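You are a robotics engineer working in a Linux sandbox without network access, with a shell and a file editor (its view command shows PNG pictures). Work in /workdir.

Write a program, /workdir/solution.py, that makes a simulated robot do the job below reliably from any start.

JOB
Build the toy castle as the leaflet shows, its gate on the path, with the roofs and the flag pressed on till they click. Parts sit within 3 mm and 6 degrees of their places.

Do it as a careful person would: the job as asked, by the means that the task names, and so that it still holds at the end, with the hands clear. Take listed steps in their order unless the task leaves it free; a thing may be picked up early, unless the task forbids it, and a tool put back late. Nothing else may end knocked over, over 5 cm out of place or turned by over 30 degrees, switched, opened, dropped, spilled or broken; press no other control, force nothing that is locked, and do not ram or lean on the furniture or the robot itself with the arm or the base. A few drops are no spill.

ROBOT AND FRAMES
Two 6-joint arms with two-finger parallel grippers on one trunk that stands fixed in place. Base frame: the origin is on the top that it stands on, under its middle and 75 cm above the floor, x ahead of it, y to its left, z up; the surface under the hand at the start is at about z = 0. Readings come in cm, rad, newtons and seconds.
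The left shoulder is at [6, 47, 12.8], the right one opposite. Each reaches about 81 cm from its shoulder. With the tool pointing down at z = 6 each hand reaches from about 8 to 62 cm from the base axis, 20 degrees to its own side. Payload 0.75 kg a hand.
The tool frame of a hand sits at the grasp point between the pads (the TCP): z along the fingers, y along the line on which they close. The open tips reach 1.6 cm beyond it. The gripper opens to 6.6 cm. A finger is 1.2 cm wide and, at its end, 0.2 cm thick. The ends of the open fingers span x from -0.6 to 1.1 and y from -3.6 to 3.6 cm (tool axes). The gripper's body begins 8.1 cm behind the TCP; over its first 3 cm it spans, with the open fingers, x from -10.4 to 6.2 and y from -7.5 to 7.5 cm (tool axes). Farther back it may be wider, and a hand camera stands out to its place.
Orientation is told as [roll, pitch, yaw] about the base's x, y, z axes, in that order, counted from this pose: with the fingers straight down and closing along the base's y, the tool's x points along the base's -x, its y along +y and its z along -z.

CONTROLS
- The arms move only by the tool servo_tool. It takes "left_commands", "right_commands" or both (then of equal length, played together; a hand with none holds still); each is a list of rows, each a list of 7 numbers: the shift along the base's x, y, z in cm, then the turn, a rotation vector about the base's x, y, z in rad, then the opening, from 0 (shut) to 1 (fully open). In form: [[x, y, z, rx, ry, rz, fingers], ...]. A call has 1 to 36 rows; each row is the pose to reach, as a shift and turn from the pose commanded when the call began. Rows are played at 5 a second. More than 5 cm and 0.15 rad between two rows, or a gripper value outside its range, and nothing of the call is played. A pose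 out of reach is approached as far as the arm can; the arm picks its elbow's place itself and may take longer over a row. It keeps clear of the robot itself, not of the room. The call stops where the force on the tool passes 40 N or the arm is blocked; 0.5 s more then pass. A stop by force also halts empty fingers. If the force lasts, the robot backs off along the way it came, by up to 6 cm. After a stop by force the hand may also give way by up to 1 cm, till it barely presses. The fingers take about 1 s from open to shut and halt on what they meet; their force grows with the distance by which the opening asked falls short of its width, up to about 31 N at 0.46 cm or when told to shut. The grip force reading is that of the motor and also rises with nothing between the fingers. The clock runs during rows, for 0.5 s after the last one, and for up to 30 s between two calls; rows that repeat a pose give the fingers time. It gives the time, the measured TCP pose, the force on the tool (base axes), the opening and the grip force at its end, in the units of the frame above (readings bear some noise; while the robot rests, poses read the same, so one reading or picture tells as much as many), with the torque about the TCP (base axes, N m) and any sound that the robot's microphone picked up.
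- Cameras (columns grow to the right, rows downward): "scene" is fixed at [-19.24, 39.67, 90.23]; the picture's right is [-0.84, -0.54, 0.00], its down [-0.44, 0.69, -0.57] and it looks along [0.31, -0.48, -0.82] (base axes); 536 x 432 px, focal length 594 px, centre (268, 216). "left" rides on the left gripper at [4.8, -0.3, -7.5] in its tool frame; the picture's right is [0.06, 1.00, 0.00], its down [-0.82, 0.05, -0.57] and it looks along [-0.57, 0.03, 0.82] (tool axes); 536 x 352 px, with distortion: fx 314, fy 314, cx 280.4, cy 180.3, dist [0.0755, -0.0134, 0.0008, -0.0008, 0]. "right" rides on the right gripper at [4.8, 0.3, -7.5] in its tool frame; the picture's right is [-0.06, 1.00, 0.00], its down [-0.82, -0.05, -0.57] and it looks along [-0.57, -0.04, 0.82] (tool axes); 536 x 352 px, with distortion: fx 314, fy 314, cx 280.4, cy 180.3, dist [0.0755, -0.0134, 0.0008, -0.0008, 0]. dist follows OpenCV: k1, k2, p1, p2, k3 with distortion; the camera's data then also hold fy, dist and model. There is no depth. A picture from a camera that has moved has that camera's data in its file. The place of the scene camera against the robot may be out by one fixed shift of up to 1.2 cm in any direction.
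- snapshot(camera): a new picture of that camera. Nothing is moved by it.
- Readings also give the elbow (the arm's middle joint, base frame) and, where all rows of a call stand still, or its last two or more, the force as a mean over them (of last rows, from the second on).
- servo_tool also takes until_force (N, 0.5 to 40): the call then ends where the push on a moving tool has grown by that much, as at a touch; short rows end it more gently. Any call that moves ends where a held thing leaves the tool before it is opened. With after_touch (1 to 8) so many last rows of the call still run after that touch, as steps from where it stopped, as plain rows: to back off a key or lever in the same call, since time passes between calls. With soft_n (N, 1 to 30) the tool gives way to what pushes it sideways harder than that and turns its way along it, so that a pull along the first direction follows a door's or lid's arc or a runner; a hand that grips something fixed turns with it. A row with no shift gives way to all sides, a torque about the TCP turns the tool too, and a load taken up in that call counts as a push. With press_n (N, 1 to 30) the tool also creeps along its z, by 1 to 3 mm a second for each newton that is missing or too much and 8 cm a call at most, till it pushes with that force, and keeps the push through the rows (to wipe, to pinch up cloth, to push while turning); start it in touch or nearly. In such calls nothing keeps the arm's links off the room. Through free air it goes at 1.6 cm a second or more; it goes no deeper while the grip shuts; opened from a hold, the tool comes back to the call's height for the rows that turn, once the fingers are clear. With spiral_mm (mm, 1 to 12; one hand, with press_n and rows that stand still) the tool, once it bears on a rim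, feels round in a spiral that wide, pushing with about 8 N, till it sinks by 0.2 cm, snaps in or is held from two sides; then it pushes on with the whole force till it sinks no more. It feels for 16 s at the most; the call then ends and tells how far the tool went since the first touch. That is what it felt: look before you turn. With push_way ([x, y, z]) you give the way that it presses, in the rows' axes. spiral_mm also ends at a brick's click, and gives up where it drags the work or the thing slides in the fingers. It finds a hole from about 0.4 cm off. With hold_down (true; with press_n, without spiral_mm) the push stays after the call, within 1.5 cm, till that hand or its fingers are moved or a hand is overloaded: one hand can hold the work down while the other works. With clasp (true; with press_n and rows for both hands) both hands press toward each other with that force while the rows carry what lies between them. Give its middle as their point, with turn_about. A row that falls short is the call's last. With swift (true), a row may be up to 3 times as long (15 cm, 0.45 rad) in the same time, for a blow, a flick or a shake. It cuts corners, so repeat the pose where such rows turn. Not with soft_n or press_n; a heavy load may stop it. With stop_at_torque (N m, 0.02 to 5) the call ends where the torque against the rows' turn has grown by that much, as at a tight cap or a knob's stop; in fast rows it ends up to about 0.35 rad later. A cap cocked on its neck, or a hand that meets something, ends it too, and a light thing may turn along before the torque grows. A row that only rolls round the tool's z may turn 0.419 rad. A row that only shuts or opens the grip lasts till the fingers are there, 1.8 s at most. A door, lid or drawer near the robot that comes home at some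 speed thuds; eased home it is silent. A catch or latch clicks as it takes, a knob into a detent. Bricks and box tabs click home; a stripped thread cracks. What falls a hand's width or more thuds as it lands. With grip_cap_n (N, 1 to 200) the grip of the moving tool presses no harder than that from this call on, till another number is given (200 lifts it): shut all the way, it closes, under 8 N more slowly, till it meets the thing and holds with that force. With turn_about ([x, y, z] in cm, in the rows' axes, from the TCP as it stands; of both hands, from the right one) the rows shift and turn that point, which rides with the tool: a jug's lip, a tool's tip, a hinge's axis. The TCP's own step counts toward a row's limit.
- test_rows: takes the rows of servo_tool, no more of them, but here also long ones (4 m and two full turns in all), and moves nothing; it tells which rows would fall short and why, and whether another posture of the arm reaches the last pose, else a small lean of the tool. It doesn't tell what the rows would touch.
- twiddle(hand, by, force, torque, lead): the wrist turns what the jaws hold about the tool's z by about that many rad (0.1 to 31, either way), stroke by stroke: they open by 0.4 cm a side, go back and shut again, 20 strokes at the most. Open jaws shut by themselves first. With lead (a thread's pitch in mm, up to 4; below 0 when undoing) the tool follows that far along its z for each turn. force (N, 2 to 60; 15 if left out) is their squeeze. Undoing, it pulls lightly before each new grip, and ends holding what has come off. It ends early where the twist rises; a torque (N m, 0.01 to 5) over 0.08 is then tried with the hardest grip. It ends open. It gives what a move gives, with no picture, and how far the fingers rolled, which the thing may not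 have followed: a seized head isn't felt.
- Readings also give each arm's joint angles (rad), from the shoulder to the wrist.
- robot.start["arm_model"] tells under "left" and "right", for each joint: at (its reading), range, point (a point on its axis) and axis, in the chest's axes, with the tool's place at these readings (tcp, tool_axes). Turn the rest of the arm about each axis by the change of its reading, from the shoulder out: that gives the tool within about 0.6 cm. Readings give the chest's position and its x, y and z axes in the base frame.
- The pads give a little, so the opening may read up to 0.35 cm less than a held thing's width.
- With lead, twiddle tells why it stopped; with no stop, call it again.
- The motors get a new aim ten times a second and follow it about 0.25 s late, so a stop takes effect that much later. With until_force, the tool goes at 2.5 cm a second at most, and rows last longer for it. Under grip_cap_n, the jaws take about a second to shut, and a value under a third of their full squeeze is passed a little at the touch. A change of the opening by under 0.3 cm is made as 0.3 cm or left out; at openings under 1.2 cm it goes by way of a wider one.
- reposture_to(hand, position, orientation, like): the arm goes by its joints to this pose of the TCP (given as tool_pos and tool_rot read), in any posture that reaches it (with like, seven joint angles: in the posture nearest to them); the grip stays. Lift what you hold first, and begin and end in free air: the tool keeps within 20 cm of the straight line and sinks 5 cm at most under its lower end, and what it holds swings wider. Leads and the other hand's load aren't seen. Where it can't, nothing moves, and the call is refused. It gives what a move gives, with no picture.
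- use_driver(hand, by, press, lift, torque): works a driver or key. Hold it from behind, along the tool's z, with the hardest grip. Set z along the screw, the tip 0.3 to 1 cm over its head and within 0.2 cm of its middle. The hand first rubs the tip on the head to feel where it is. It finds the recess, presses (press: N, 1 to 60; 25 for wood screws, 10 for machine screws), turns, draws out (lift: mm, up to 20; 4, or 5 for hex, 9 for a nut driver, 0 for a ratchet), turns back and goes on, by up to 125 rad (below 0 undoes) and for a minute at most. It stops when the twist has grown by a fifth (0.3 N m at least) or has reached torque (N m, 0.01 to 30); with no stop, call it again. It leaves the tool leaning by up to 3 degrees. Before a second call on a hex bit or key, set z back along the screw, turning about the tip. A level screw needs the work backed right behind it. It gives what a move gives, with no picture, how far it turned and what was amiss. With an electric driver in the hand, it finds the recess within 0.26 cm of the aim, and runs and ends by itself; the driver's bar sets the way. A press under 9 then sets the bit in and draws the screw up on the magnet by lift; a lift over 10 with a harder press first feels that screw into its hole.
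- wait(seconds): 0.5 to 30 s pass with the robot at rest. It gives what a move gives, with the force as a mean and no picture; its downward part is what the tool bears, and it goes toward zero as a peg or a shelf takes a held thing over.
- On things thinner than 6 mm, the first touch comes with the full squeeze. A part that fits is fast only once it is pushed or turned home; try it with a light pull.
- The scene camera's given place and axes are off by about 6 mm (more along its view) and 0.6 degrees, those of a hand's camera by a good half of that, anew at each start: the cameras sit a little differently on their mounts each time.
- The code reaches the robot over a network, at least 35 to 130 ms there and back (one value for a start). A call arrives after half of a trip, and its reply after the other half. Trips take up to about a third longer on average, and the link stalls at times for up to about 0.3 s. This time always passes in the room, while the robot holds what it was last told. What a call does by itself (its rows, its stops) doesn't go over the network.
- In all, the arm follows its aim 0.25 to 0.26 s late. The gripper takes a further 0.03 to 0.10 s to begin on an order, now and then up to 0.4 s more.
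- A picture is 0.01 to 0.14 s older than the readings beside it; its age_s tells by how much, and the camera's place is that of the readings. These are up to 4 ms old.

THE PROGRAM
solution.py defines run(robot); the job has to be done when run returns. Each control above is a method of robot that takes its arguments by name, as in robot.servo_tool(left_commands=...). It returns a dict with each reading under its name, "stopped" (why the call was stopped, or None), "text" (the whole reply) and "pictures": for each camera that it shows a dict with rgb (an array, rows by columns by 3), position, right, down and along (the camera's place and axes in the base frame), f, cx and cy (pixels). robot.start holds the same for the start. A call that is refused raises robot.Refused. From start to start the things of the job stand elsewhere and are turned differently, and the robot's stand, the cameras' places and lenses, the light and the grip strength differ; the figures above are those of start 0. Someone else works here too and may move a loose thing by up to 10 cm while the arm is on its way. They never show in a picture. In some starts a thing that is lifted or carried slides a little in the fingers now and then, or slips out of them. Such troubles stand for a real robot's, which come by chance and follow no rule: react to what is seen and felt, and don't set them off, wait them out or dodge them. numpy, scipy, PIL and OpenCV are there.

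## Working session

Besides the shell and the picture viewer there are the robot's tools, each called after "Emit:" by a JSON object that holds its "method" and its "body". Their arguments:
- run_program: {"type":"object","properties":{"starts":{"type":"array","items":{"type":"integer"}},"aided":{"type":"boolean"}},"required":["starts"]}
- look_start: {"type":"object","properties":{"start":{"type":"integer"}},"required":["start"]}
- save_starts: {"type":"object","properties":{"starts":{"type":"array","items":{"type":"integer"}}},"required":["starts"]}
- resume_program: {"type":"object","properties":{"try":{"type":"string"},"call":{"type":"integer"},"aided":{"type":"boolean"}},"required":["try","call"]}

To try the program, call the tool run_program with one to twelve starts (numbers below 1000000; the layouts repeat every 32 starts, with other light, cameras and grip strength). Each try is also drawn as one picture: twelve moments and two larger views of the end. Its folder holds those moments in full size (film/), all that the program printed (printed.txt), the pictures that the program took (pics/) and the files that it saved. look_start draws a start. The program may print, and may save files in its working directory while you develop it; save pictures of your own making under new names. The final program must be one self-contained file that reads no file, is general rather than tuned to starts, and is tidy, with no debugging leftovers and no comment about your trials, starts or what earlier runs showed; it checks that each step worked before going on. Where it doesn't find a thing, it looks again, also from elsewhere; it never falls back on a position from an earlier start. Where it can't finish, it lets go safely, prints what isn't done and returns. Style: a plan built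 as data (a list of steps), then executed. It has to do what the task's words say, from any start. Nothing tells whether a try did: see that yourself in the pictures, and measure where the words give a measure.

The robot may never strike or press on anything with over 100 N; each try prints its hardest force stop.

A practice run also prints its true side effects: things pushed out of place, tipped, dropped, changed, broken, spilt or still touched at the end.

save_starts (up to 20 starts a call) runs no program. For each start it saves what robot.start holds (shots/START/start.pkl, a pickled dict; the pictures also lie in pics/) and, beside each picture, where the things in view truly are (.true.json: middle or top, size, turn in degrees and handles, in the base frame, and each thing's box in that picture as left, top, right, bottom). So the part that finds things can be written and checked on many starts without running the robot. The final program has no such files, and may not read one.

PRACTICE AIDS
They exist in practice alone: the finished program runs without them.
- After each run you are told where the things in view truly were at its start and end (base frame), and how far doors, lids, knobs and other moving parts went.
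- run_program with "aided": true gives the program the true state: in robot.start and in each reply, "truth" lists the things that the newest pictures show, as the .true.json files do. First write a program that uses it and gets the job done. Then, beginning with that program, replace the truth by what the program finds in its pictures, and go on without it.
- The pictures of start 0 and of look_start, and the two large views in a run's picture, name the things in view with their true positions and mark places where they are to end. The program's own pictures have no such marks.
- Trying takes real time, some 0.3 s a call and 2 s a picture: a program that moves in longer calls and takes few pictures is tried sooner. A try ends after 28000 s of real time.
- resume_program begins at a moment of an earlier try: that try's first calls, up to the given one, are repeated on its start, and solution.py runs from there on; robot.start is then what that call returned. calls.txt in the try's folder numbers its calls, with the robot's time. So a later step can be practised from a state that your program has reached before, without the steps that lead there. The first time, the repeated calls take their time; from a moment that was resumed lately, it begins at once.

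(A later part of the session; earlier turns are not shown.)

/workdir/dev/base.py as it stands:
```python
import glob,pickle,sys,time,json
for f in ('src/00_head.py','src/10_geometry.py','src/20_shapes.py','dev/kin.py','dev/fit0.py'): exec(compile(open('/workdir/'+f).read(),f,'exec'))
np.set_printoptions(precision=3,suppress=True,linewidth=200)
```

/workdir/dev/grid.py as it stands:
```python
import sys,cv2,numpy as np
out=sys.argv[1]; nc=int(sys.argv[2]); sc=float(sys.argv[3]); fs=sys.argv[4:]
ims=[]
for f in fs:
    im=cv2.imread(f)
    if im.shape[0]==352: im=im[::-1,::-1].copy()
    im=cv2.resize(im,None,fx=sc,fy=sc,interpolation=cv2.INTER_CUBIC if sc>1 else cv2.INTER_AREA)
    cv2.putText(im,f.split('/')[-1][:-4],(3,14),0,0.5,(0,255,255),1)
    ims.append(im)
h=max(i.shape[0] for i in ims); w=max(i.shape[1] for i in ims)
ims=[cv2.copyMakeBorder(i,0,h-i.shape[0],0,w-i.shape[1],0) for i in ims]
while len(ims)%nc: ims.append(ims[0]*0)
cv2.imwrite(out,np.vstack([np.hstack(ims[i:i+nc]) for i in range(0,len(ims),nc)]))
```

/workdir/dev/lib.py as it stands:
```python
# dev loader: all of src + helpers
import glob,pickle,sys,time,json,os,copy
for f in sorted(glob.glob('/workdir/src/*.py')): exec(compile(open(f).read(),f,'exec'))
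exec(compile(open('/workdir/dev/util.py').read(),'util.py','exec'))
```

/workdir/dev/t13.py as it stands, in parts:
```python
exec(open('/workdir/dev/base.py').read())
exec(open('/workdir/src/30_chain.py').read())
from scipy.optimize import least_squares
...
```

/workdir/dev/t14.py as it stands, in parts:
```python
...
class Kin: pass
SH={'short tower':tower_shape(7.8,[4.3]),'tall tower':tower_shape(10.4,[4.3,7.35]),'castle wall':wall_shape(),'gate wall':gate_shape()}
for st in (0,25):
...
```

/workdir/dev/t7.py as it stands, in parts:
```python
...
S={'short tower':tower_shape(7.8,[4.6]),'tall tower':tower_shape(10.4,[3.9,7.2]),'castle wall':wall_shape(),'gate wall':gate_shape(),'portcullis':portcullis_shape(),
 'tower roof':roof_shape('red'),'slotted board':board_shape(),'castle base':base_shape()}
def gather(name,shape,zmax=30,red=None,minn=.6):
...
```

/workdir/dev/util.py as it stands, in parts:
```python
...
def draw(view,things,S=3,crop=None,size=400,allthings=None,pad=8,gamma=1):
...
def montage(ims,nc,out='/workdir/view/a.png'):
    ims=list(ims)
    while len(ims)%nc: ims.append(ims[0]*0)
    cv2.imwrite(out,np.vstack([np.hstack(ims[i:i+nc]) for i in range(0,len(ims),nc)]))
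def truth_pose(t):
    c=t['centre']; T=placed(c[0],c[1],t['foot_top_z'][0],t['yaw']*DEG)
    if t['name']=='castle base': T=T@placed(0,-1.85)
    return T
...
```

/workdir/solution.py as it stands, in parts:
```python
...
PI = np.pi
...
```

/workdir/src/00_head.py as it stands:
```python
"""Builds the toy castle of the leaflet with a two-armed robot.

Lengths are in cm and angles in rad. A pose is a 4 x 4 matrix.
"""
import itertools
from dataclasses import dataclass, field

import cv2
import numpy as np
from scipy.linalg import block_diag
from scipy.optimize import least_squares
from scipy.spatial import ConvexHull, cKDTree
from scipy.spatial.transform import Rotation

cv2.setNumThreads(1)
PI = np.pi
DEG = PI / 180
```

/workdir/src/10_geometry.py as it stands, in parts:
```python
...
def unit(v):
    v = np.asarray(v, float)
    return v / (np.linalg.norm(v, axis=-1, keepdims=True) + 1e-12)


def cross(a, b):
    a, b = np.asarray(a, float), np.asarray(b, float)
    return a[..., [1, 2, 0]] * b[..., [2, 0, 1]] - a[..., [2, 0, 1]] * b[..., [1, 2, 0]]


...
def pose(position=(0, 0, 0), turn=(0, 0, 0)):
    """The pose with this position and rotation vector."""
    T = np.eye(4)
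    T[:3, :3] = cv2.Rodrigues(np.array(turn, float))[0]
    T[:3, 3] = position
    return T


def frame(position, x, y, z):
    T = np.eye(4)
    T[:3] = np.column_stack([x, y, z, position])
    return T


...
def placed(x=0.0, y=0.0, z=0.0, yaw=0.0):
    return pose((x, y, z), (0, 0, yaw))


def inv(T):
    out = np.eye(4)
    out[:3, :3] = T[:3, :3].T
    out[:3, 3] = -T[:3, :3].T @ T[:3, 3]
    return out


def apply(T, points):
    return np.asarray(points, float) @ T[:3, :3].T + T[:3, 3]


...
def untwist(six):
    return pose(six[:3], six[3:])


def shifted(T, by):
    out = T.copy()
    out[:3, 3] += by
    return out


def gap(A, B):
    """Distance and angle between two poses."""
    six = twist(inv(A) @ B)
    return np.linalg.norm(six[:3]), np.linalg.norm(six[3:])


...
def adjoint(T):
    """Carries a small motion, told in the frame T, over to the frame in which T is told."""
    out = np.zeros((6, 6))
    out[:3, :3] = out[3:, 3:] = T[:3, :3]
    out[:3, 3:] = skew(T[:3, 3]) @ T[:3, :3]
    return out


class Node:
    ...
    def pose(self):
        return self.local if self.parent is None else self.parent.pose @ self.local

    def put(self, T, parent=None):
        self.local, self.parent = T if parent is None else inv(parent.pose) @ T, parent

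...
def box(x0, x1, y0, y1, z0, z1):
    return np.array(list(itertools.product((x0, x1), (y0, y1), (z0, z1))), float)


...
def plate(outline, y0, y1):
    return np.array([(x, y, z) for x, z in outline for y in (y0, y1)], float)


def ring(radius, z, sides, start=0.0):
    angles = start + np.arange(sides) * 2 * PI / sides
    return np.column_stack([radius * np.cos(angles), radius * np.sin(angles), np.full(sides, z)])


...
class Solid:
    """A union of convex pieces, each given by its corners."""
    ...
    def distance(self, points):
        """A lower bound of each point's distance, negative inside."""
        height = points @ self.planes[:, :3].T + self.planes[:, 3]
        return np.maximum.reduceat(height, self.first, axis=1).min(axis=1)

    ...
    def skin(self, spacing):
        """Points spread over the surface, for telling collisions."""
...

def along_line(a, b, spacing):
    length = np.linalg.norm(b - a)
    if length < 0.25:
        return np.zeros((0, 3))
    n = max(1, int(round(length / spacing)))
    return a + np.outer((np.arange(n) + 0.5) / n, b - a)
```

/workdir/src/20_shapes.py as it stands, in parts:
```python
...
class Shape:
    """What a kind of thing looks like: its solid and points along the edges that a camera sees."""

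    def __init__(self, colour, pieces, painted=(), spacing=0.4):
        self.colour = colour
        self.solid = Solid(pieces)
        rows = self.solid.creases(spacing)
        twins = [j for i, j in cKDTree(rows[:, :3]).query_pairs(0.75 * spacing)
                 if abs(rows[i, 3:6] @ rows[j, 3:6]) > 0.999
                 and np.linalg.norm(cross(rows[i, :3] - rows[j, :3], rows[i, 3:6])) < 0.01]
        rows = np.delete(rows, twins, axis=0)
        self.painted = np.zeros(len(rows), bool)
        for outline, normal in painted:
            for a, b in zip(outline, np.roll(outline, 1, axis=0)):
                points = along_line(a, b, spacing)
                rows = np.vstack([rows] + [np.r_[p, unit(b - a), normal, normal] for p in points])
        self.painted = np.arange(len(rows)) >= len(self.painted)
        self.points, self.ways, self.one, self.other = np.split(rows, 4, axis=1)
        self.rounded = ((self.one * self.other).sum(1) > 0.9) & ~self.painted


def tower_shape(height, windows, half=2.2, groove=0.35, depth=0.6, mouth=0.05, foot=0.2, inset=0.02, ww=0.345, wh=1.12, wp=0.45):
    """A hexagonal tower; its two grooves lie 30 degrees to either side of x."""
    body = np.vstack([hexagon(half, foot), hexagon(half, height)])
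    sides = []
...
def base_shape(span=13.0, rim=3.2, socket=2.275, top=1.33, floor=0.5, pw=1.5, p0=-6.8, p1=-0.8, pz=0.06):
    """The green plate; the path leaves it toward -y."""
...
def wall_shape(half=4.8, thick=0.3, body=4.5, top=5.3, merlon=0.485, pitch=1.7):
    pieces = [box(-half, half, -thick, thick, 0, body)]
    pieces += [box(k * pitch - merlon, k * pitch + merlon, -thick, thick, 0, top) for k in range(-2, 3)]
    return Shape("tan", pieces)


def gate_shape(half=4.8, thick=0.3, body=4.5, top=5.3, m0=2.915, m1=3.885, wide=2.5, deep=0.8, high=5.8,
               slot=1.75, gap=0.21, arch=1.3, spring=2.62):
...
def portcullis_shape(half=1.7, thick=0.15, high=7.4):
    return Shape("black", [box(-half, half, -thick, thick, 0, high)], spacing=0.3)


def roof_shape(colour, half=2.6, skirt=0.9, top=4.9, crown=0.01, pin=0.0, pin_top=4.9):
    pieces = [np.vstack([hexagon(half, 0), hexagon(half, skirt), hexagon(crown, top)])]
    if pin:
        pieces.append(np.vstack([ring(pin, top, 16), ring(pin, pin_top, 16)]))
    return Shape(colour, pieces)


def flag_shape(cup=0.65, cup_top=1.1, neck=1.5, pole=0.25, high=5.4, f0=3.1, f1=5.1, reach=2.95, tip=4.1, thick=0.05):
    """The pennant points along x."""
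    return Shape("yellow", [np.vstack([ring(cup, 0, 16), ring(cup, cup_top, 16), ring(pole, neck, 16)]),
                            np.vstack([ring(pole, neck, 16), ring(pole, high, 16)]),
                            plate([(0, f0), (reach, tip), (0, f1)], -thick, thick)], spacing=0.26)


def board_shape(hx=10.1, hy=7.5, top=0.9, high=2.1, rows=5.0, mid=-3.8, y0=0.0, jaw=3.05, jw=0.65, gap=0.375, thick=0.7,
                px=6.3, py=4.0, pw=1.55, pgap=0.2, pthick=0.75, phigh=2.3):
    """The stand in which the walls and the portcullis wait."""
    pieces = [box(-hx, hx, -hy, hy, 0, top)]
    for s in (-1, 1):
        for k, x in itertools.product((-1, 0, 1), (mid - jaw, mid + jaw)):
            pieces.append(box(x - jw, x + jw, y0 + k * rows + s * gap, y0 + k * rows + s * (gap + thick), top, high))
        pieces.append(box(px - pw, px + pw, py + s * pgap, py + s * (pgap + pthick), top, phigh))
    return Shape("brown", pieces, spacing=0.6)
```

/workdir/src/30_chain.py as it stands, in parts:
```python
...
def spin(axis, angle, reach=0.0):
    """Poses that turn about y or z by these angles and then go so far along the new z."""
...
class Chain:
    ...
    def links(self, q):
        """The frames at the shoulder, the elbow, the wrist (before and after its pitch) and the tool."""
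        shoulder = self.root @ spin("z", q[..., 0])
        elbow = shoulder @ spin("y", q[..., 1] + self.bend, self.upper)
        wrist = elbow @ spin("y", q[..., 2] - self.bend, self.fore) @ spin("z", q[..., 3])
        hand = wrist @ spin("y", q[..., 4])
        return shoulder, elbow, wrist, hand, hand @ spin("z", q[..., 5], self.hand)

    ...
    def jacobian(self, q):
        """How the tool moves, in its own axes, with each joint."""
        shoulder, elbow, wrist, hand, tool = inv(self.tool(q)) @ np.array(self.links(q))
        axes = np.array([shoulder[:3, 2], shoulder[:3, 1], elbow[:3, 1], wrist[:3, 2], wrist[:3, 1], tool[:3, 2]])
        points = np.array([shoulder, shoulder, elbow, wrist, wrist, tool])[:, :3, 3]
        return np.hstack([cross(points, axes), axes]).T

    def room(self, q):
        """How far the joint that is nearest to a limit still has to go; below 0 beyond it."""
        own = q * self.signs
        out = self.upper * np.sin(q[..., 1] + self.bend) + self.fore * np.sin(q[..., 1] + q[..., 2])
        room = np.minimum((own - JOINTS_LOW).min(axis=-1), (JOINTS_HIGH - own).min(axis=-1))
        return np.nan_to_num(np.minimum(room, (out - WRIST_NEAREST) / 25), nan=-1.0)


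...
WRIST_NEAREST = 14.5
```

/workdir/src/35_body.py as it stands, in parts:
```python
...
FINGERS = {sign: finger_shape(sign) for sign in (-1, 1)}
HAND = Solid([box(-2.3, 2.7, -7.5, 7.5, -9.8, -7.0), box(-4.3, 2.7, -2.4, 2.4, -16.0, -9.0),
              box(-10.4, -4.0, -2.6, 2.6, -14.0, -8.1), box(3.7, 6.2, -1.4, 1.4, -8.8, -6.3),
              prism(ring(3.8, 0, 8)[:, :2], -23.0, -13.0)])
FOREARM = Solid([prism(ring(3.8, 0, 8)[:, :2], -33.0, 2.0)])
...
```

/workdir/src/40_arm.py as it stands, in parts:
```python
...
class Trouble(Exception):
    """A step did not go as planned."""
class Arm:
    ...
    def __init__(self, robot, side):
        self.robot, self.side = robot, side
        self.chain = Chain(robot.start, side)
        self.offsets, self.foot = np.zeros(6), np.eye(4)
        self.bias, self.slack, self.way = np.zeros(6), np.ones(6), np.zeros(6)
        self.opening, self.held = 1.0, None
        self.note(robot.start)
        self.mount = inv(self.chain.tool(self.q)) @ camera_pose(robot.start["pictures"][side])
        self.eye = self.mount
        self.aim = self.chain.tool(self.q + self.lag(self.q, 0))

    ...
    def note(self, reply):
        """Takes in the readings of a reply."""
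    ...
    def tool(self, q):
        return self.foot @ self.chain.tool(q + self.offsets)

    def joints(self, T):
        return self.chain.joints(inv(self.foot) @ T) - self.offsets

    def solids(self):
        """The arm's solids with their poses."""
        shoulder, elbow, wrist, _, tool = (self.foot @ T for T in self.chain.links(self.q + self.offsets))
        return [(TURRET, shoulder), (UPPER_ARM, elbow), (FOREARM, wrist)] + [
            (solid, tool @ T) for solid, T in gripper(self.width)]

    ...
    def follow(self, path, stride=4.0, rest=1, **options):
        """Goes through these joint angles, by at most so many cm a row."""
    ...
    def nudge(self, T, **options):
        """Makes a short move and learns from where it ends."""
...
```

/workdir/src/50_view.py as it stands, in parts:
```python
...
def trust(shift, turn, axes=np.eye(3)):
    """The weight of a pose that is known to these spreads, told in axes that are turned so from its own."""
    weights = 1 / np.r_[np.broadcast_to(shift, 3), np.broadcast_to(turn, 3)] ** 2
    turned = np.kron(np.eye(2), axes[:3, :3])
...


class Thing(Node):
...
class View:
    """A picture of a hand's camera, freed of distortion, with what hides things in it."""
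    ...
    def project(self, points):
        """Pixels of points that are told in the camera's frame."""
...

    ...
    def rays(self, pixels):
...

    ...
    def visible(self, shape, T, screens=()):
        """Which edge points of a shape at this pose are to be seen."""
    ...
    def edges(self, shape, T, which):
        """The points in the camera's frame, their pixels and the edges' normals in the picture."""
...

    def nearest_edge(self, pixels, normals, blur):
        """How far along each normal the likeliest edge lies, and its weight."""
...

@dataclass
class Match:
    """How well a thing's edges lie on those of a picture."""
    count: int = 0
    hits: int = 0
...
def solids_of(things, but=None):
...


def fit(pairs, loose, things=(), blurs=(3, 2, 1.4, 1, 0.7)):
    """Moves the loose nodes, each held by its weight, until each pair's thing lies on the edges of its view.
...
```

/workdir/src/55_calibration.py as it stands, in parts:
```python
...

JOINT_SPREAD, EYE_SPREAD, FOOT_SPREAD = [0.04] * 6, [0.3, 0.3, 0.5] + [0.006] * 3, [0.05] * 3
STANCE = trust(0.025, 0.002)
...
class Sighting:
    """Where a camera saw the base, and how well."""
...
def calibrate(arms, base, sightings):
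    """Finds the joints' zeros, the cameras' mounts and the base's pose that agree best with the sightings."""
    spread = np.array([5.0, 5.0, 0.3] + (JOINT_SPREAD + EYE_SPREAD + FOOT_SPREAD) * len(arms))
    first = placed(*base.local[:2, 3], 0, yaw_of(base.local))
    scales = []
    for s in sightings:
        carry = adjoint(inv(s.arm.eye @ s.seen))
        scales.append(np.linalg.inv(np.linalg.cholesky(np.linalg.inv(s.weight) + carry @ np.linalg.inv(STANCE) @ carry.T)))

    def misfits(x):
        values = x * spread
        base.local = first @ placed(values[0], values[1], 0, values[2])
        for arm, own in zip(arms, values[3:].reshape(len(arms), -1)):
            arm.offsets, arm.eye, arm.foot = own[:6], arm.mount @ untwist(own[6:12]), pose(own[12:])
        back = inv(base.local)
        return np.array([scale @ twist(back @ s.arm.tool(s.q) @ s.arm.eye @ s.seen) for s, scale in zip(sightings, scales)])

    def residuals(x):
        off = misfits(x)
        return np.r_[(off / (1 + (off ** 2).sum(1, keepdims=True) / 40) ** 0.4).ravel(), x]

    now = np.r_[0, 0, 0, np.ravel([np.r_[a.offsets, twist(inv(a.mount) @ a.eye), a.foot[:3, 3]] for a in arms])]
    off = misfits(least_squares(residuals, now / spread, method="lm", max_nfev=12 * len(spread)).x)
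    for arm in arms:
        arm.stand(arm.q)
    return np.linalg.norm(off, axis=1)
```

```bash
cd /workdir && python3 - <<'EOF'
s=open('src/40_arm.py').read()
s=s.replace("self.offsets, self.foot = np.zeros(6), np.eye(4)\n        self.bias,","self.offsets = np.zeros(6)\n        self.bias,")
s=s.replace("self.foot @ self.chain.tool(q + self.offsets)","self.chain.tool(q + self.offsets)").replace("self.chain.joints(inv(self.foot) @ T)","self.chain.joints(T)")
s=s.replace("(self.foot @ T for T in self.chain.links(self.q + self.offsets))","self.chain.links(self.q + self.offsets)")
open('src/40_arm.py','w').write(s)
s=open('src/55_calibration.py').read()
s=s.replace("JOINT_SPREAD, EYE_SPREAD, FOOT_SPREAD = [0.04] * 6, [0.3, 0.3, 0.5] + [0.006] * 3, [0.05] * 3","JOINT_SPREAD, EYE_SPREAD = [0.04] * 6, [0.3, 0.3, 0.5] + [0.006] * 3")
s=s.replace(" + FOOT_SPREAD","").replace("arm.offsets, arm.eye, arm.foot = own[:6], arm.mount @ untwist(own[6:12]), pose(own[12:])","arm.offsets, arm.eye = own[:6], arm.mount @ untwist(own[6:])").replace(", a.foot[:3, 3]]","]")
open('src/55_calibration.py','w').write(s)
s=open('src/35_body.py').read()
s=s[:s.index('SKIN = ')]+'''

class Cloud:
    """Points on a moving solid that are to stay so much farther from things than is asked."""

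    def __init__(self, points, extra=0.0):
        self.points, self.extra = points, extra
        self.middle = (points.min(0) + points.max(0)) / 2
        self.radius = np.linalg.norm(points - self.middle, axis=1).max()


FINGER_CLOUDS = [(sign, Cloud(Solid([piece]).skin(spacing), extra)) for sign in (-1, 1)
                 for piece, spacing, extra in zip(FINGERS[sign].pieces, (0.45, 0.9, 1.2, 1.2), (0, 0.2, 0.3, 0.4))]
HAND_CLOUDS = [Cloud(Solid([piece]).skin(1.8), 0.8) for piece in HAND.pieces]
FOREARM_CLOUD = Cloud(FOREARM.skin(4.0), 1.5)


def gripper(width):
    """The solids of a hand with their poses in the tool's frame."""
    return [(FINGERS[sign], pose((0, sign * width / 2, 0))) for sign in (-1, 1)] + [(HAND, np.eye(4))]


def hand_clouds(tools, width):
    return [(cloud, tools @ pose((0, sign * width / 2, 0))) for sign, cloud in FINGER_CLOUDS] + [
        (cloud, tools) for cloud in HAND_CLOUDS]


def clearance(movers, obstacles, enough):
    """For each of the poses that the moving clouds take, how far they are from the obstacles, up to enough."""
    middles = np.array([poses[:, :3, :3] @ cloud.middle + poses[:, :3, 3] for cloud, poses in movers])
    reach = np.array([[cloud.radius + cloud.extra + enough] for cloud, _ in movers])
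    least = np.full(middles.shape[1], float(enough))
    for solid, T in obstacles:
        back = inv(T)
        near = solid.distance(apply(back, middles.reshape(-1, 3))).reshape(middles.shape[:2]) < reach
        for k in np.flatnonzero(near.any(axis=1)):
            cloud, poses = movers[k]
            which = near[k] & (least > -0.3)
            if which.any():
                there = back @ poses[which]
                points = cloud.points @ np.swapaxes(there[:, :3, :3], 1, 2) + there[:, None, :3, 3]
                apart = solid.distance(points.reshape(-1, 3)).reshape(len(there), -1).min(axis=1)
                least[which] = np.minimum(least[which], apart - cloud.extra)
    return least
'''
open('src/35_body.py','w').write(s)
s=open('src/30_chain.py').read()
s=s.replace('''        return np.nan_to_num(np.minimum(room, (out - WRIST_NEAREST) / 25), nan=-1.0)''','''        bracket = 10.4 * -np.cos(q[..., 5]) + 2.6 * np.abs(np.sin(q[..., 5]))
        bracket = 6.0 * np.sin(q[..., 4]) + np.maximum(bracket, 0) * np.minimum(np.cos(q[..., 4]), 0) - 4.2
        bracket = np.where(q[..., 4] > PI / 2, bracket / 10, 1.0)
        return np.nan_to_num(np.min([room, (out - WRIST_NEAREST) / 25, bracket], axis=0), nan=-1.0)''')
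open('src/30_chain.py','w').write(s)
s=open('src/20_shapes.py').read()
s=s.replace('''    def __init__(self, colour, pieces, painted=(), spacing=0.4):
        self.colour = colour
        self.solid = Solid(pieces)
''','''    def __init__(self, colour, pieces, painted=(), spacing=0.4, bulk=None):
        self.colour = colour
        self.solid = Solid(pieces)
        self.bulk = Solid(bulk or [self.solid.corners[ConvexHull(self.solid.corners).vertices]])
''')
s=s.replace('''    return Shape("tan", pieces)


def portcullis''','''    bulk = [box(-half, half, -thick, thick, 0, top), box(-wide, wide, -deep, deep, 0, high)]
    return Shape("tan", pieces, bulk=bulk)


def portcullis''')
s=s.replace('''    return Shape("brown", pieces, spacing=0.6)''','''    return Shape("brown", pieces, spacing=0.6, bulk=pieces)''')
s=s.replace('''    return Shape("yellow", [np.vstack([ring(cup, 0, 16), ring(cup, cup_top, 16), ring(pole, neck, 16)]),
                            np.vstack([ring(pole, neck, 16), ring(pole, high, 16)]),
                            plate([(0, f0), (reach, tip), (0, f1)], -thick, thick)], spacing=0.26)''','''    pieces = [np.vstack([ring(cup, 0, 16), ring(cup, cup_top, 16), ring(pole, neck, 16)]),
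              np.vstack([ring(pole, neck, 16), ring(pole, high, 16)]),
              plate([(0, f0), (reach, tip), (0, f1)], -thick, thick)]
    return Shape("yellow", pieces, spacing=0.26, bulk=pieces)''')
open('src/20_shapes.py','w').write(s)
EOF
python3 dev/grid.py view/a.png 4 0.75 $(ls runs/007_start0/pics/*.png | head -24 | awk 'NR%2==0') ; python3 -c "
import pickle
D=pickle.load(open('/workdir/dev/parts0.pkl','rb')); print([(l['tag'],l['side']) for l in D])"
```

```text
[('tower', 'left'), ('tower', 'left'), ('tower', 'left'), ('tower', 'left'), ('roof', 'left'), ('roof', 'left'), ('roof', 'left'), ('base', 'left'), ('base', 'left'), ('base', 'left'), ('wall', 'right'), ('wall', 'right'), ('wall', 'right'), ('wall', 'right'), ('port', 'right'), ('port', 'right'), ('port', 'right'), ('flag', 'right'), ('flag', 'right'), ('flag', 'right'), ('gate', 'right'), ('gate', 'right'), ('gate', 'right'), ('gate', 'right')]
```

View /workdir/view/a.png

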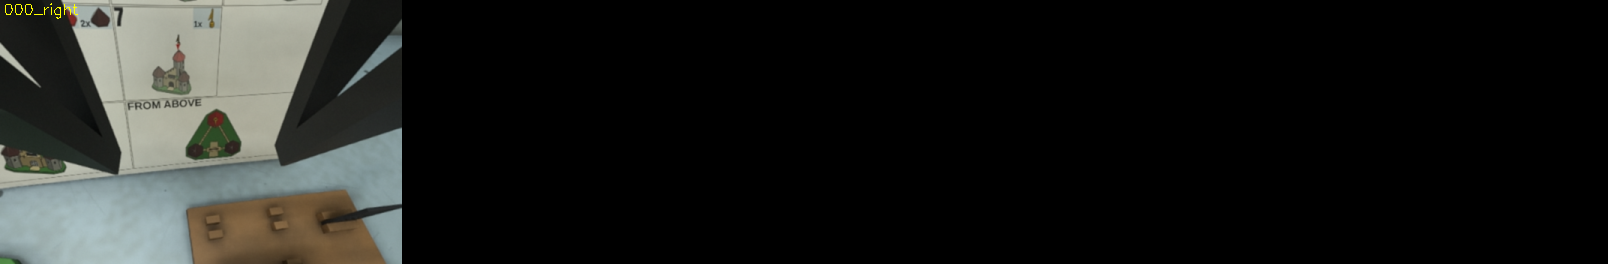

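```bash
cd /workdir && cat > dev/t15.py <<'EOF'
exec(open('/workdir/dev/lib.py').read())
class R: pass
class Kin: pass
r=R(); r.start=pickle.load(open('shots/0/start.pkl','rb')); A={s:Arm(r,s) for s in('left','right')}
C=pickle.load(open('dev/C.pkl','rb')); truth=pickle.load(open('runs/008_start0/log.pkl','rb'))['start']['truth']
V=[]
for l in pickle.load(open('dev/parts0.pkl','rb')):
    a=A[l['side']]; k,mount,a.offsets,a.eye=C['008_start0',l['side']]; a.note(l['read']); V.append((l['tag'],View(l['pic'],a)))
def crop(v,p,r,size=400):
    u=v.project(apply(inv(v.camera.pose),p)); s=size/2/r
    return cv2.warpAffine(v.rgb,np.array([[s,0,size/2-u[0]*s],[0,s,size/2-u[1]*s]]),(size,size),flags=cv2.INTER_CUBIC)[::-1,::-1,::-1]
if __name__=='__main__':
    T={t['name']:t for t in truth}; print(T['toy flag'],T['slotted board'])
    montage([crop(v,T['toy flag']['centre'],75) for t,v in V if t=='flag']+[crop(v,T['portcullis']['centre'],130) for t,v in V if t=='port']+[crop(v,T['gate wall']['centre'],110) for t,v in V if t=='gate'][:2],4)
EOF
python3 dev/t15.py
```

```text
{'name': 'toy flag', 'centre': [26.6, -39.3, 0.9], 'size': [3.6, 1.3, 5.4], 'yaw': -105.0, 'tilt': 104, 'foot_top_z': [-0.8, 2.6]} {'name': 'slotted board', 'centre': [34.0, -30.7, 1.2], 'size': [20.2, 15.0, 2.3], 'yaw': -86.0, 'tilt': 0, 'foot_top_z': [0.0, 2.3]}
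```

View /workdir/view/a.png

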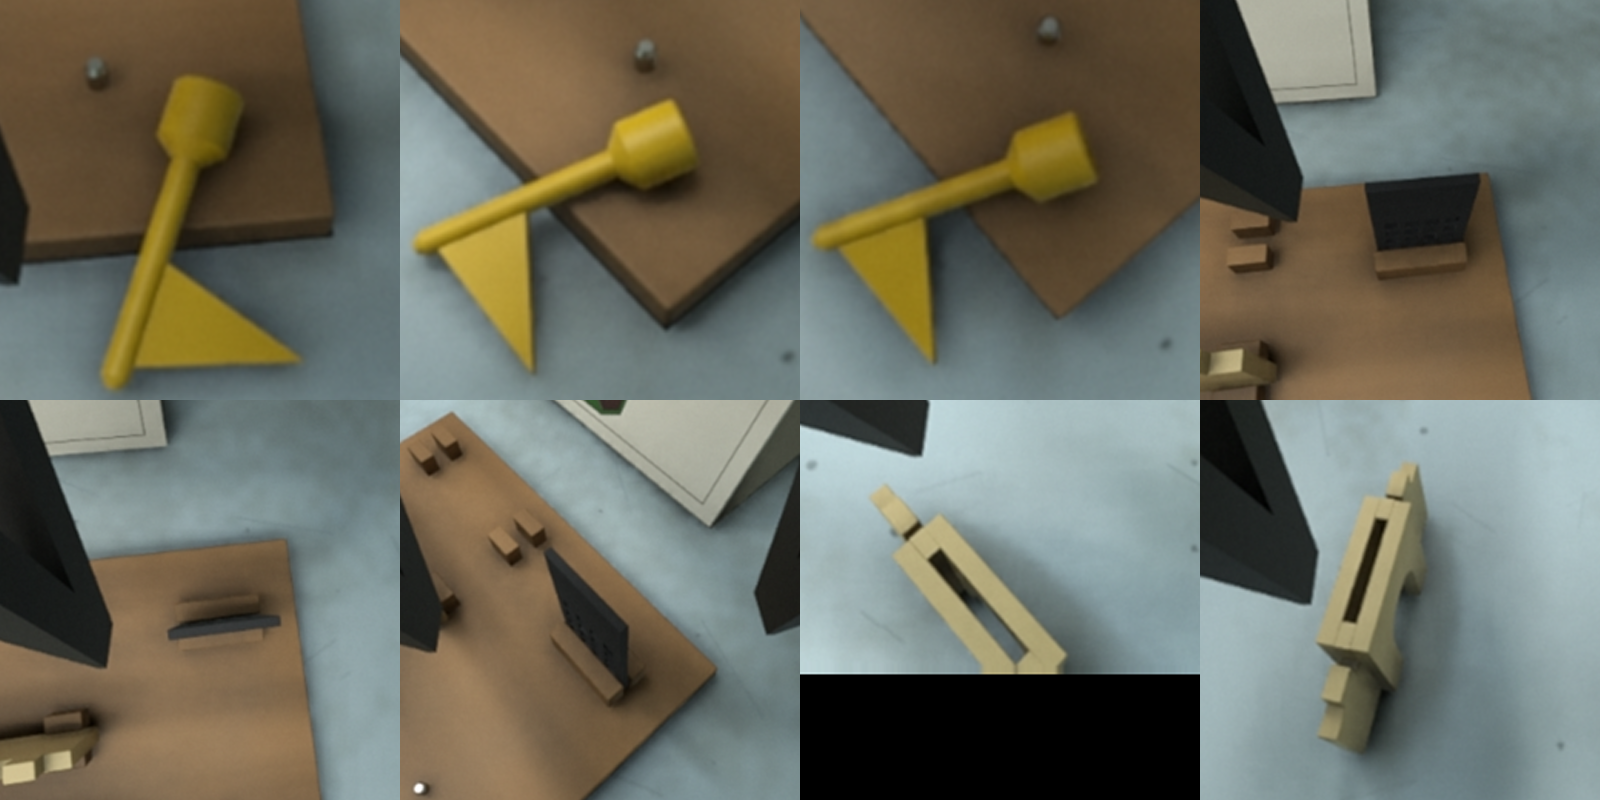

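```bash
cd /workdir && cat > dev/t16.py <<'EOF'
__name__='x'; exec(open('/workdir/dev/t15.py').read())
FV=[v for t,v in V if t=='flag']
# hand-picked pixels in the crops: top of pole, tip of pennant, pennant low, pennant high, cup foot middle, neck, pin top
P={'top':[(115,388),(415,245),(812,238)],'tip':[(302,358),(532,373),(934,364)],'low':[(170,262),(526,213),(924,218)],'high':[(133,367),(438,250),(838,245)],'neck':[(187,160),(614,166),(1010,178)],'pin':[(95,66),(645,48),(1049,24)]}
def tri(px):
    A=np.zeros((3,3)); b=np.zeros(3)
    for i,(v,(x,y)) in enumerate(zip(FV,px)):
        u=v.project(apply(inv(v.camera.pose),[26.6,-39.3,.9]))+(np.array([399-(x-400*i),399-y])-200)/(200/75); d=v.rays(u); M=np.eye(3)-np.outer(d,d); A+=M; b+=M@v.camera.pose[:3,3]
    return np.linalg.solve(A,b)
X={k:tri(p) for k,p in P.items()}
z=unit(X['top']-X['neck']); x=X['tip']-X['top']; x=unit(x-z*(x@z)); T=frame(X['top']-5.4*z,x,cross(z,x),z)
for k in X: print(k,X[k],apply(inv(T),X[k]))
def flag(cup=.65,cup_top=1.1,neck=1.4,pole=.22,high=5.3,f0=3.1,f1=5.0,reach=2.95,tip=4.1,thick=.05): return flag_shape(cup,cup_top,neck,pole,high,f0,f1,reach,tip,thick)
def dimfit(make,d,T,views,steps=(.1,.05,.02)):
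    def cost(d):
        th=Thing('t',make(**d),T.copy()); fit([(v,th) for v in views],{th:trust(.5,.1),**{v.hand:trust(.03,.002) for v in views}},blurs=(2,1,.7)); c=0;n=0
        for v in views:
            w=v.visible(th.shape,th.pose); p,uv,nn=v.edges(th.shape,th.pose,w); o,s=v.nearest_edge(uv,nn,1.5); c+=np.log(1+np.where(s>0,o*o,9)/.3).sum(); n+=len(w)
        return c/n,th.pose
    best,T=cost(d)
    for st in steps:
        for k in d:
            for sg in(1,-1):
                while True:
                    e=dict(d); e[k]=round(d[k]+sg*st,3)
                    if e[k]<.02: break
                    c,T2=cost(e)
                    if c<best: best,d,T=c,e,T2
                    else: break
        print(best,d)
    return d,T
d,T=dimfit(flag,dict(cup=.65,cup_top=1.1,neck=1.4,pole=.22,high=5.3,f0=3.1,f1=5.0,reach=2.95,tip=4.1),T,FV)
th=Thing('f',flag(**d),T); print(T)
bd=Thing('b',board_shape(),truth_pose([t for t in truth if t['name']=='slotted board'][0])); BV=[v for t,v in V if t in('flag','port','wall')]
print(fit([(v,bd) for v in BV],{bd:trust(.5,.02),**{v.hand:trust(.03,.002) for v in BV}},blurs=(6,4,3,2,1,.7))[0],six(bd.pose),'pin',apply(inv(bd.pose),X['pin']))
montage([draw(v,[th],6,[th]) for v in FV]+[draw(v,[bd],3,[bd]) for v in BV[:5]],4)
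EOF
python3 dev/t16.py
```

```text
top [ 23.392 -37.795   0.545] [-0.   0.   5.4]
tip [ 23.764 -41.011   0.236] [2.952 0.    4.035]
low [ 25.299 -38.781   1.092] [0.239 0.037 3.198]
high [ 23.699 -38.139   0.536] [ 0.232 -0.062  5.007]
neck [ 26.99  -39.169   1.568] [-0.     0.     1.415]
pin [ 29.259 -37.367   1.45 ] [-2.311 -1.057  0.018]
0.4957026333481012 {'cup': 0.65, 'cup_top': 1.1, 'neck': 1.4, 'pole': 0.22, 'high': 5.2, 'f0': 3.1, 'f1': 5.0, 'reach': 2.95, 'tip': 4.0}
0.47086892645121603 {'cup': 0.65, 'cup_top': 1.05, 'neck': 1.45, 'pole': 0.22, 'high': 5.2, 'f0': 3.1, 'f1': 5.0, 'reach': 2.95, 'tip': 4.0}
0.22585890440434764 {'cup': 0.63, 'cup_top': 1.11, 'neck': 1.45, 'pole': 0.24, 'high': 5.18, 'f0': 3.1, 'f1': 4.96, 'reach': 2.85, 'tip': 4.02}
[[ -0.28   -0.292  -0.914  28.15 ]
 [ -0.94   -0.113   0.323 -39.667]
 [ -0.198   0.95   -0.243   2.366]
 [  0.      0.      0.      1.   ]]
[Match(count=301, hits=103), Match(count=238, hits=72), Match(count=243, hits=83), Match(count=174, hits=52), Match(count=117, hits=27), Match(count=119, hits=37), Match(count=207, hits=33), Match(count=105, hits=30), Match(count=177, hits=54), Match(count=62, hits=12)] [ 33.78 -31.06  -0.13  -2.17   0.81 -85.77] pin [ 5.98  -5.023  1.332]
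```

View /workdir/view/a.png

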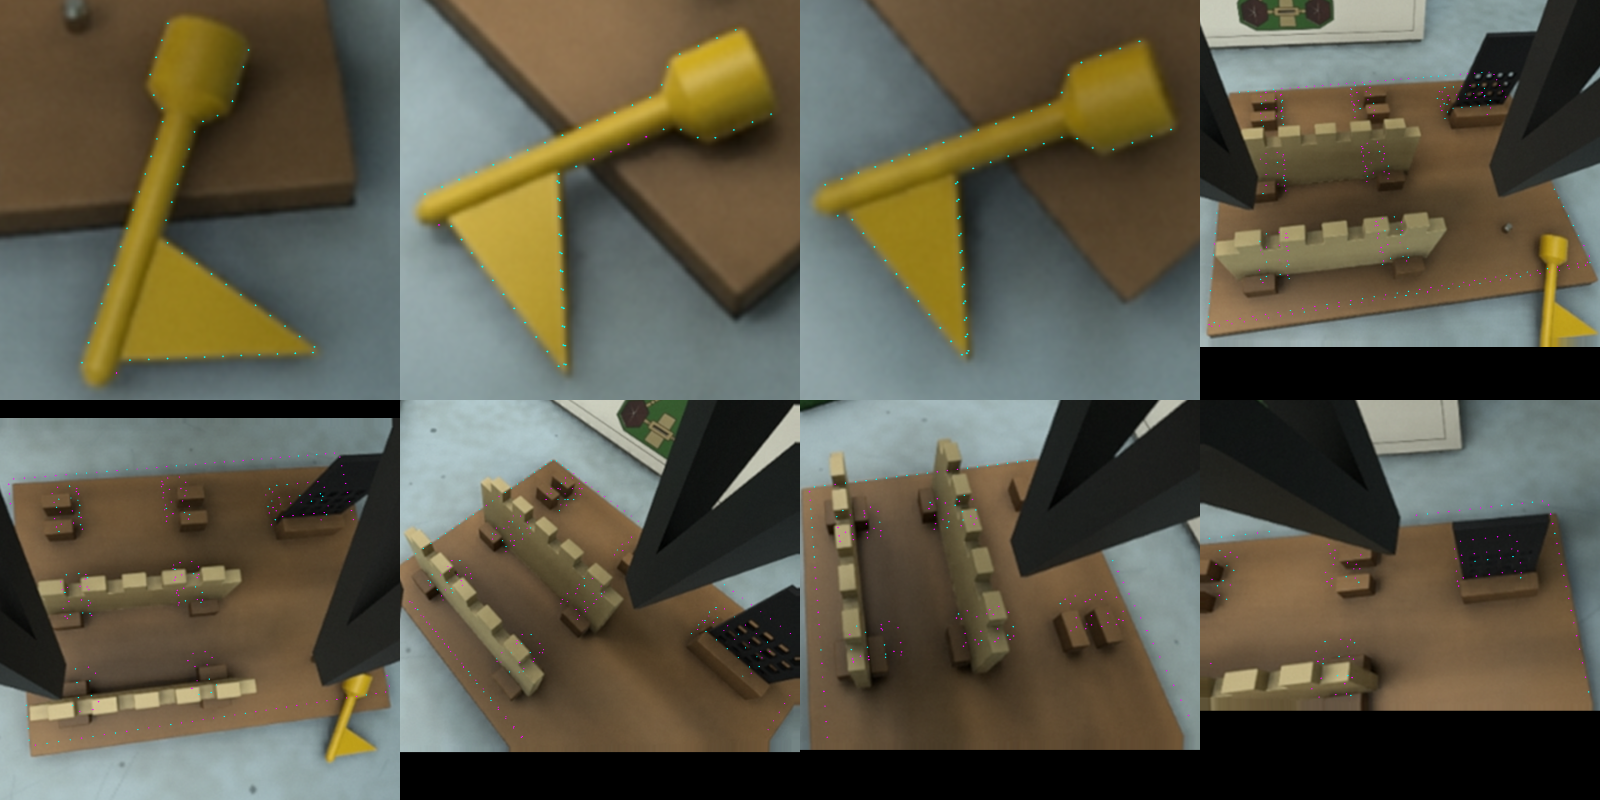

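```bash
cd /workdir && python3 - <<'EOF'
s=open('src/10_geometry.py').read()
s=s.replace("if length < 0.25:","if length < 0.21:")
open('src/10_geometry.py','w').write(s)
s=open('src/20_shapes.py').read()
s=s.replace("def flag_shape(cup=0.65, cup_top=1.1, neck=1.5, pole=0.25, high=5.4, f0=3.1, f1=5.1, reach=2.95, tip=4.1, thick=0.05):","def flag_shape(cup=0.64, cup_top=1.1, neck=1.45, pole=0.24, high=5.2, f0=3.1, f1=5.03, reach=2.93, tip=4.03, thick=0.04):")
s=s.replace("np.vstack([ring(pole, neck, 16), ring(pole, high, 16)]),","np.vstack([ring(pole, neck, 16), ring(pole, high, 16), ring(0.08, high + 0.2, 16)]),")
open('src/20_shapes.py','w').write(s)
s=open('src/50_view.py').read()
s=s.replace('''

@dataclass
class Match:''','''
    @cached_property
    def ridges(self):
        """For each of eight directions, how clear an edge across it is near each pixel."""
        soft = cv2.GaussianBlur(self.smooth, (0, 0), 0.8)
        across, down = cv2.Sobel(soft, -1, 1, 0) / 4, cv2.Sobel(soft, -1, 0, 1) / 4
        slopes = [np.linalg.norm(across * np.cos(a) + down * np.sin(a), axis=2) for a in np.arange(8) * PI / 8]
        clear = [np.clip((slopes[k] - 1.5 * slopes[k - 4] - 0.5 * self.grain) / 8, 0, 1) * self.valid for k in range(8)]
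        return np.array([cv2.GaussianBlur(cv2.dilate((255 * c).astype(np.uint8), np.ones((3, 3))), (0, 0), 1.2)
                         for c in clear])

    def scan(self, shape, T, shifts, screens=()):
        """How well a shape lies on edges when it is shifted from this pose by each of these shifts."""
        which = self.visible(shape, T, screens)
        which = which[::1 + len(which) // 150]
        points, _, normals = self.edges(shape, T, which)
        kinds = np.round(np.arctan2(normals[:, 1], normals[:, 0]) * 8 / PI).astype(int) % 8
        pixels = self.project(points + (shifts @ self.camera.pose[:3, :3])[:, None])
        u, v = np.moveaxis(np.clip(np.round(pixels).astype(int), 0, self.size - 1), -1, 0)
        return self.ridges[kinds, v, u].sum(axis=1) / 255 / (len(which) + 12)


def lattice(reach, step):
    """Level shifts within a circle."""
    line = np.arange(-int(reach / step), int(reach / step) + 1) * step
    shifts = np.array([(x, y, 0) for x in line for y in line])
    return shifts[np.linalg.norm(shifts, axis=1) <= reach]


@dataclass
class Match:''')
open('src/50_view.py','w').write(s)
s=open('src/00_head.py').read()
s=s.replace("from dataclasses import dataclass, field\n","from dataclasses import dataclass, field\nfrom functools import cached_property\n").replace("from scipy.spatial import C","from scipy.sparse.csgraph import dijkstra\nfrom scipy.spatial import C")
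open('src/00_head.py','w').write(s)
EOF
cat > src/60_room.py <<'EOF'


# ---------------------------------------------------------------- moving about the room

TABLE = Solid([box(-80, 120, -120, 120, -50, 0)])
POLE = Solid([np.vstack([ring(5.5, 0, 12), ring(5.5, 100, 12) - (15, 0, 0)])])
MARGIN = 2.0
LEVERS = np.array([45.0, 45.0, 35.0, 20.0, 22.0, 9.0])
GAZE = np.array([-0.42, 0.0, 0.907])


def tilted(yaw, lean=0.0, toward=0.0):
    """The tool pointing down, turned by yaw, its wrist then leant toward that bearing."""
    return pose(turn=lean * np.array([-np.sin(toward), np.cos(toward), 0])) @ placed(yaw=yaw) @ spin("y", PI)


class Room:
    """The arms and the things, and ways between them."""

    def __init__(self, robot):
        self.robot = robot
        self.arms = [Arm(robot, side) for side in ("left", "right")]
        self.things, self.unseen = [], []
        self.random = np.random.default_rng(0)

    def other(self, arm):
        return self.arms[arm is self.arms[0]]

    def obstacles(self, arm, but=(), alone=False):
        """What this arm must not touch; alone, the other arm is taken to have made way."""
        things = [t for t in self.things if t is not arm.held and t not in but]
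        others = self.other(arm).solids()
        return ([(TABLE, np.eye(4)), (POLE, np.eye(4))] + arm.solids()[:1] + others[:1 if alone else None]
                + [(t.shape.bulk, t.pose) for t in things] + self.unseen)

    def clear(self, arm, q, obstacles, enough=MARGIN):
        """How far the arm, with what it holds, is from the obstacles at each of these joint angles."""
        _, _, wrists, _, tools = arm.chain.links(q + arm.offsets)
        movers = hand_clouds(tools, arm.width) + [(FOREARM_CLOUD, wrists)]
        if arm.held:
            movers.append((arm.held.shape.cloud, tools @ arm.held.local))
        return clearance(movers, obstacles, enough)

    def usable(self, arm, poses, obstacles, margin=MARGIN):
        """The joint angles for these poses of the tool, and which of them are in reach and free."""
        q = arm.joints(poses)
        good = arm.chain.room(q) > 0.03
        if good.any():
            good[good] = self.clear(arm, q[good], obstacles, margin) >= margin
        return q, good

    def route(self, arm, goal):
        """Joint angles that lead freely to the goal, or None."""
        obstacles = self.obstacles(arm)
        ends = np.array([arm.q, goal])
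        tips = arm.tool(ends)[:, :3, 3]
        at_ends = self.clear(arm, ends, obstacles) - 0.15
        least_room = min(0.0, arm.chain.room(ends).min() - 0.01)

        def free(a, b):
            q = np.linspace(a, b, 2 + int(np.abs(a - b) @ LEVERS / 2.5))
            if arm.chain.room(q).min() < least_room:
                return False
            away = np.linalg.norm(arm.tool(q)[:, None, :3, 3] - tips, axis=2)
            need = np.minimum(MARGIN, (at_ends + 0.2 * away).min(axis=1))
            return (self.clear(arm, q, obstacles) >= need).all()

        if free(*ends):
            return [goal]
        raised = [end + up * np.array([0, -1, fold, 0, 0.5, 0]) for end in ends
                  for up, fold in ((0.12, 0), (0.3, 0.3), (0.55, 0.5), (0.8, 0.9))]
        mixed = ends[0] + self.random.uniform(-0.1, 1.1, (60, 6)) * (ends[1] - ends[0])
        mixed += self.random.normal((0, -0.4, 0.15, 0, 0, 0), (0.15, 0.3, 0.3, 0.2, 0.3, 0.3), (60, 6))
        stops = np.vstack([raised, mixed])
        stops[:, 4] = np.clip(stops[:, 4], 0.3, 2.0)
        stops = stops[arm.chain.room(stops) > 0]
        stops = np.vstack([ends, stops[self.clear(arm, stops, obstacles) >= MARGIN]])
        lengths = np.linalg.norm((stops[:, None] - stops) * LEVERS, axis=2) + 3
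        lengths[0, 1] = lengths[1, 0] = np.inf
        checked = set()
        for _ in range(300):
            distance, before = dijkstra(lengths, indices=0, return_predecessors=True)
            if not np.isfinite(distance[1]):
                break
            way = [1]
            while way[0] != 0:
                way.insert(0, before[way[0]])
            for i, j in zip(way, way[1:]):
                if (i, j) not in checked and not free(stops[i], stops[j]):
                    lengths[i, j] = lengths[j, i] = np.inf
                    break
                checked.add((i, j))
            else:
                return list(stops[way[1:]])
        return None

    def travel(self, arm, goal):
        """Takes the arm to these joint angles; the other arm makes way if it has to."""
        other = self.other(arm)
        path = self.route(arm, goal) if self.clear(arm, goal[None], other.solids())[0] >= MARGIN else None
        if path is None:
            if not other.held:
                self.park(other)
            path = self.route(arm, goal)
        if path is None:
            raise Trouble(f"no free way for the {arm.side} arm")
        if not arm.follow(path):
            raise Trouble(f"the {arm.side} arm was stopped on its way: {arm.reply['stopped']}")

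    def park(self, arm):
        """Folds the arm up at its own side."""
        goal = np.array([0.15 * arm.chain.inward, -0.45, 1.85, 0, 1.55, 0])
        if np.abs(arm.q - goal).max() > 0.1:
            path = self.route(arm, goal)
            if path is None or not arm.follow(path):
                raise Trouble(f"the {arm.side} arm cannot make way")

    def look(self, arm):
        return arm.look([self.other(arm)])

    def gazes(self, arm, point, near, far, most_lean, count):
        """Poses of the tool, drawn by lot, from which the camera has this point in plain view."""
        poses = []
        for yaw, lean, toward, distance in self.random.uniform((-PI, 0, -PI, near), (PI, most_lean, PI, far), (count, 4)):
            T = tilted(yaw, lean, toward)
            poses.append(shifted(T, point - apply(T, arm.eye[:3, 3] + distance * GAZE)))
        return np.array(poses)

    def telling_postures(self, arm, point, count):
        """Postures that look at a point in ways that tell the most about the arm's errors, in a short order."""
        poses = self.gazes(arm, point, 22, 30, 0.75, 500)
        q, good = self.usable(arm, poses, self.obstacles(arm, alone=True), 3.5)
        q = q[good & (poses[:, 2, :3] @ GAZE < -0.7) & (np.abs(q[:, 3]) < 1.2)]
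        effects = [np.hstack([arm.chain.jacobian(one), adjoint(arm.eye)]) for one in q]
        gains = np.array([effect.T @ STANCE @ effect for effect in effects])
        known, chosen = np.diag(1 / np.square(JOINT_SPREAD + EYE_SPREAD)), []
        for _ in range(min(count, len(q))):
            best = int(np.argmax(np.linalg.slogdet(known + gains)[1]))
            known, gains[best] = known + gains[best], 0
            chosen.append(q[best])
        order = [arm.q]
        while chosen:
            order.append(chosen.pop(int(np.argmin([np.abs(one - order[-1]).max() for one in chosen]))))
        return order[1:]
EOF
python3 - <<'EOF'
s=open('/workdir/src/35_body.py').read()
i=s.index('class Cloud'); j=s.index('FINGER_CLOUDS =')
cl=s[i:j]; s=s[:i].rstrip('\n')+'\n'+s[j:]
open('/workdir/src/35_body.py','w').write(s)
g=open('/workdir/src/10_geometry.py').read()
g=g.replace('def along_line',cl+'def along_line'); open('/workdir/src/10_geometry.py','w').write(g)
s=open('/workdir/src/20_shapes.py').read()
s=s.replace('''        self.rounded = ((self.one * self.other).sum(1) > 0.9) & ~self.painted
''','''        self.rounded = ((self.one * self.other).sum(1) > 0.9) & ~self.painted

    @cached_property
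    def cloud(self):
        return Cloud(self.bulk.skin(0.8))
''')
open('/workdir/src/20_shapes.py','w').write(s)
EOF
cat > dev/exbase.py <<'EOF'
SH={'castle base':base_shape(),'short tower':tower_shape(7.8,[4.3]),'tall tower':tower_shape(10.4,[4.3,7.35]),'castle wall':wall_shape(),'gate wall':gate_shape(),
    'portcullis':portcullis_shape(),'red roof':roof_shape('red',top=4.2,crown=.56,pin=.21),'dark roof':roof_shape('dark',top=4.9,crown=.09),'slotted board':board_shape(),'toy flag':flag_shape(),
    'leaflet':Shape('white',[np.array([(x,y,z) for x in(-21,21) for y,z in((-9.65,0),(9.65,0),(9.65,26.5))])],spacing=2)}
STATE='/workdir/dev/state/'
def from_truth(room,truth):
    for t in truth:
        n=t['name']
        if n=='tower roof': n='dark roof'
        room.things.append(Thing(n,SH[n],truth_pose(t)))
    room.base=[t for t in room.things if t.name=='castle base'][0]
def coarse(view,th,reach,step,turns=(0,),things=()):
    best=(-1,None); sh=lattice(reach,step); T=th.pose
    for a in turns:
        Ta=shifted(placed(yaw=a)@shifted(T,-T[:3,3]),T[:3,3]); s=view.scan(th.shape,Ta,sh,solids_of(things,th))
        if s.max()>best[0]: best=(s.max(),shifted(Ta,sh[s.argmax()]))
    th.put(best[1],th.parent); return best[0]
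def do_calibrate(room,n=8):
    base=room.base; S=[]; ims=[]
    for a in room.arms: a.follow([a.q+[0,-.2,0,0,.1,0]])
    for a in room.arms:
        room.park(room.other(a))
        for k,q in enumerate(room.telling_postures(a,base.pose[:3,3],n)):
            room.travel(a,q); v=room.look(a); T=base.local; base.local=T.copy()
            s=coarse(v,base,5 if k<3 else 1.5,.25,np.arange(-2,3)*.04 if k<3 else (0,),room.things)
            m,w=fit([(v,base)],{base:trust(2,.1)},room.things,blurs=(6,4,3,2,1.4,1,.7))
            S.append(Sighting(a,v.q,inv(v.camera.pose)@base.pose,w)); ims.append(draw(v,[base],2,[base],200,room.things)); base.local=T
            if m[0].share<.5: S.pop(); print('bad',m); continue
            chi=calibrate(room.arms,base,S); print(a.side,k,round(s,2),m,round(chi[-1],1),a.reply['time'])
    print(chi,[a.offsets for a in room.arms]); montage(ims,8,'cal.png'); room.sightings=S
def save(room,name='state.pkl'):
    r=room.robot; room.robot=None
    for a in room.arms: a.robot=None
    pickle.dump(room,open(name,'wb')); room.robot=r
    for a in room.arms: a.robot=r
def load(robot,name):
    room=pickle.load(open(name,'rb')); room.robot=robot
    for a in room.arms: a.robot=robot
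    return room
EOF
cat > dev/ex8.py <<'EOF'
def run(robot):
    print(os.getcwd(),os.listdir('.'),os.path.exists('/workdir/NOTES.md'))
    room=Room(robot); from_truth(room,robot.start['truth']); do_calibrate(room)
    room.park(room.arms[1])
    a=room.arms[0]; rng=np.random.default_rng(0)
    for k in range(5):
        T=shifted(tilted(rng.uniform(-2,0),.0),room.base.pose[:3,3]+[rng.uniform(-3,6),rng.uniform(-3,6),16]); room.travel(a,a.joints(T))
        for i in range(6):
            print(k,i,(a.hand.pose[:3,3]-T[:3,3]).round(2),round(gap(a.hand.pose,T)[1]*1000),((a.joints(T)-a.q)*1000).round(1),(a.bias*1000).round(0),a.slack.round(1)); a.nudge(T)
        for i in range(4):
            T=shifted(T,[0,0,-.7]); a.nudge(T); print('  down',(a.hand.pose[:3,3]-T[:3,3]).round(2),round(gap(a.hand.pose,T)[1]*1000),((a.joints(T)-a.q)*1000).round(1))
    save(room)
EOF
cat > dev/mk.sh <<'EOF'
#!/bin/bash
cd /workdir; cat src/*.py dev/util.py dev/exbase.py "$@" > solution.py; python3 -m py_compile solution.py
EOF
chmod +x dev/mk.sh; dev/mk.sh dev/ex8.py
```

```text
(no output)
```

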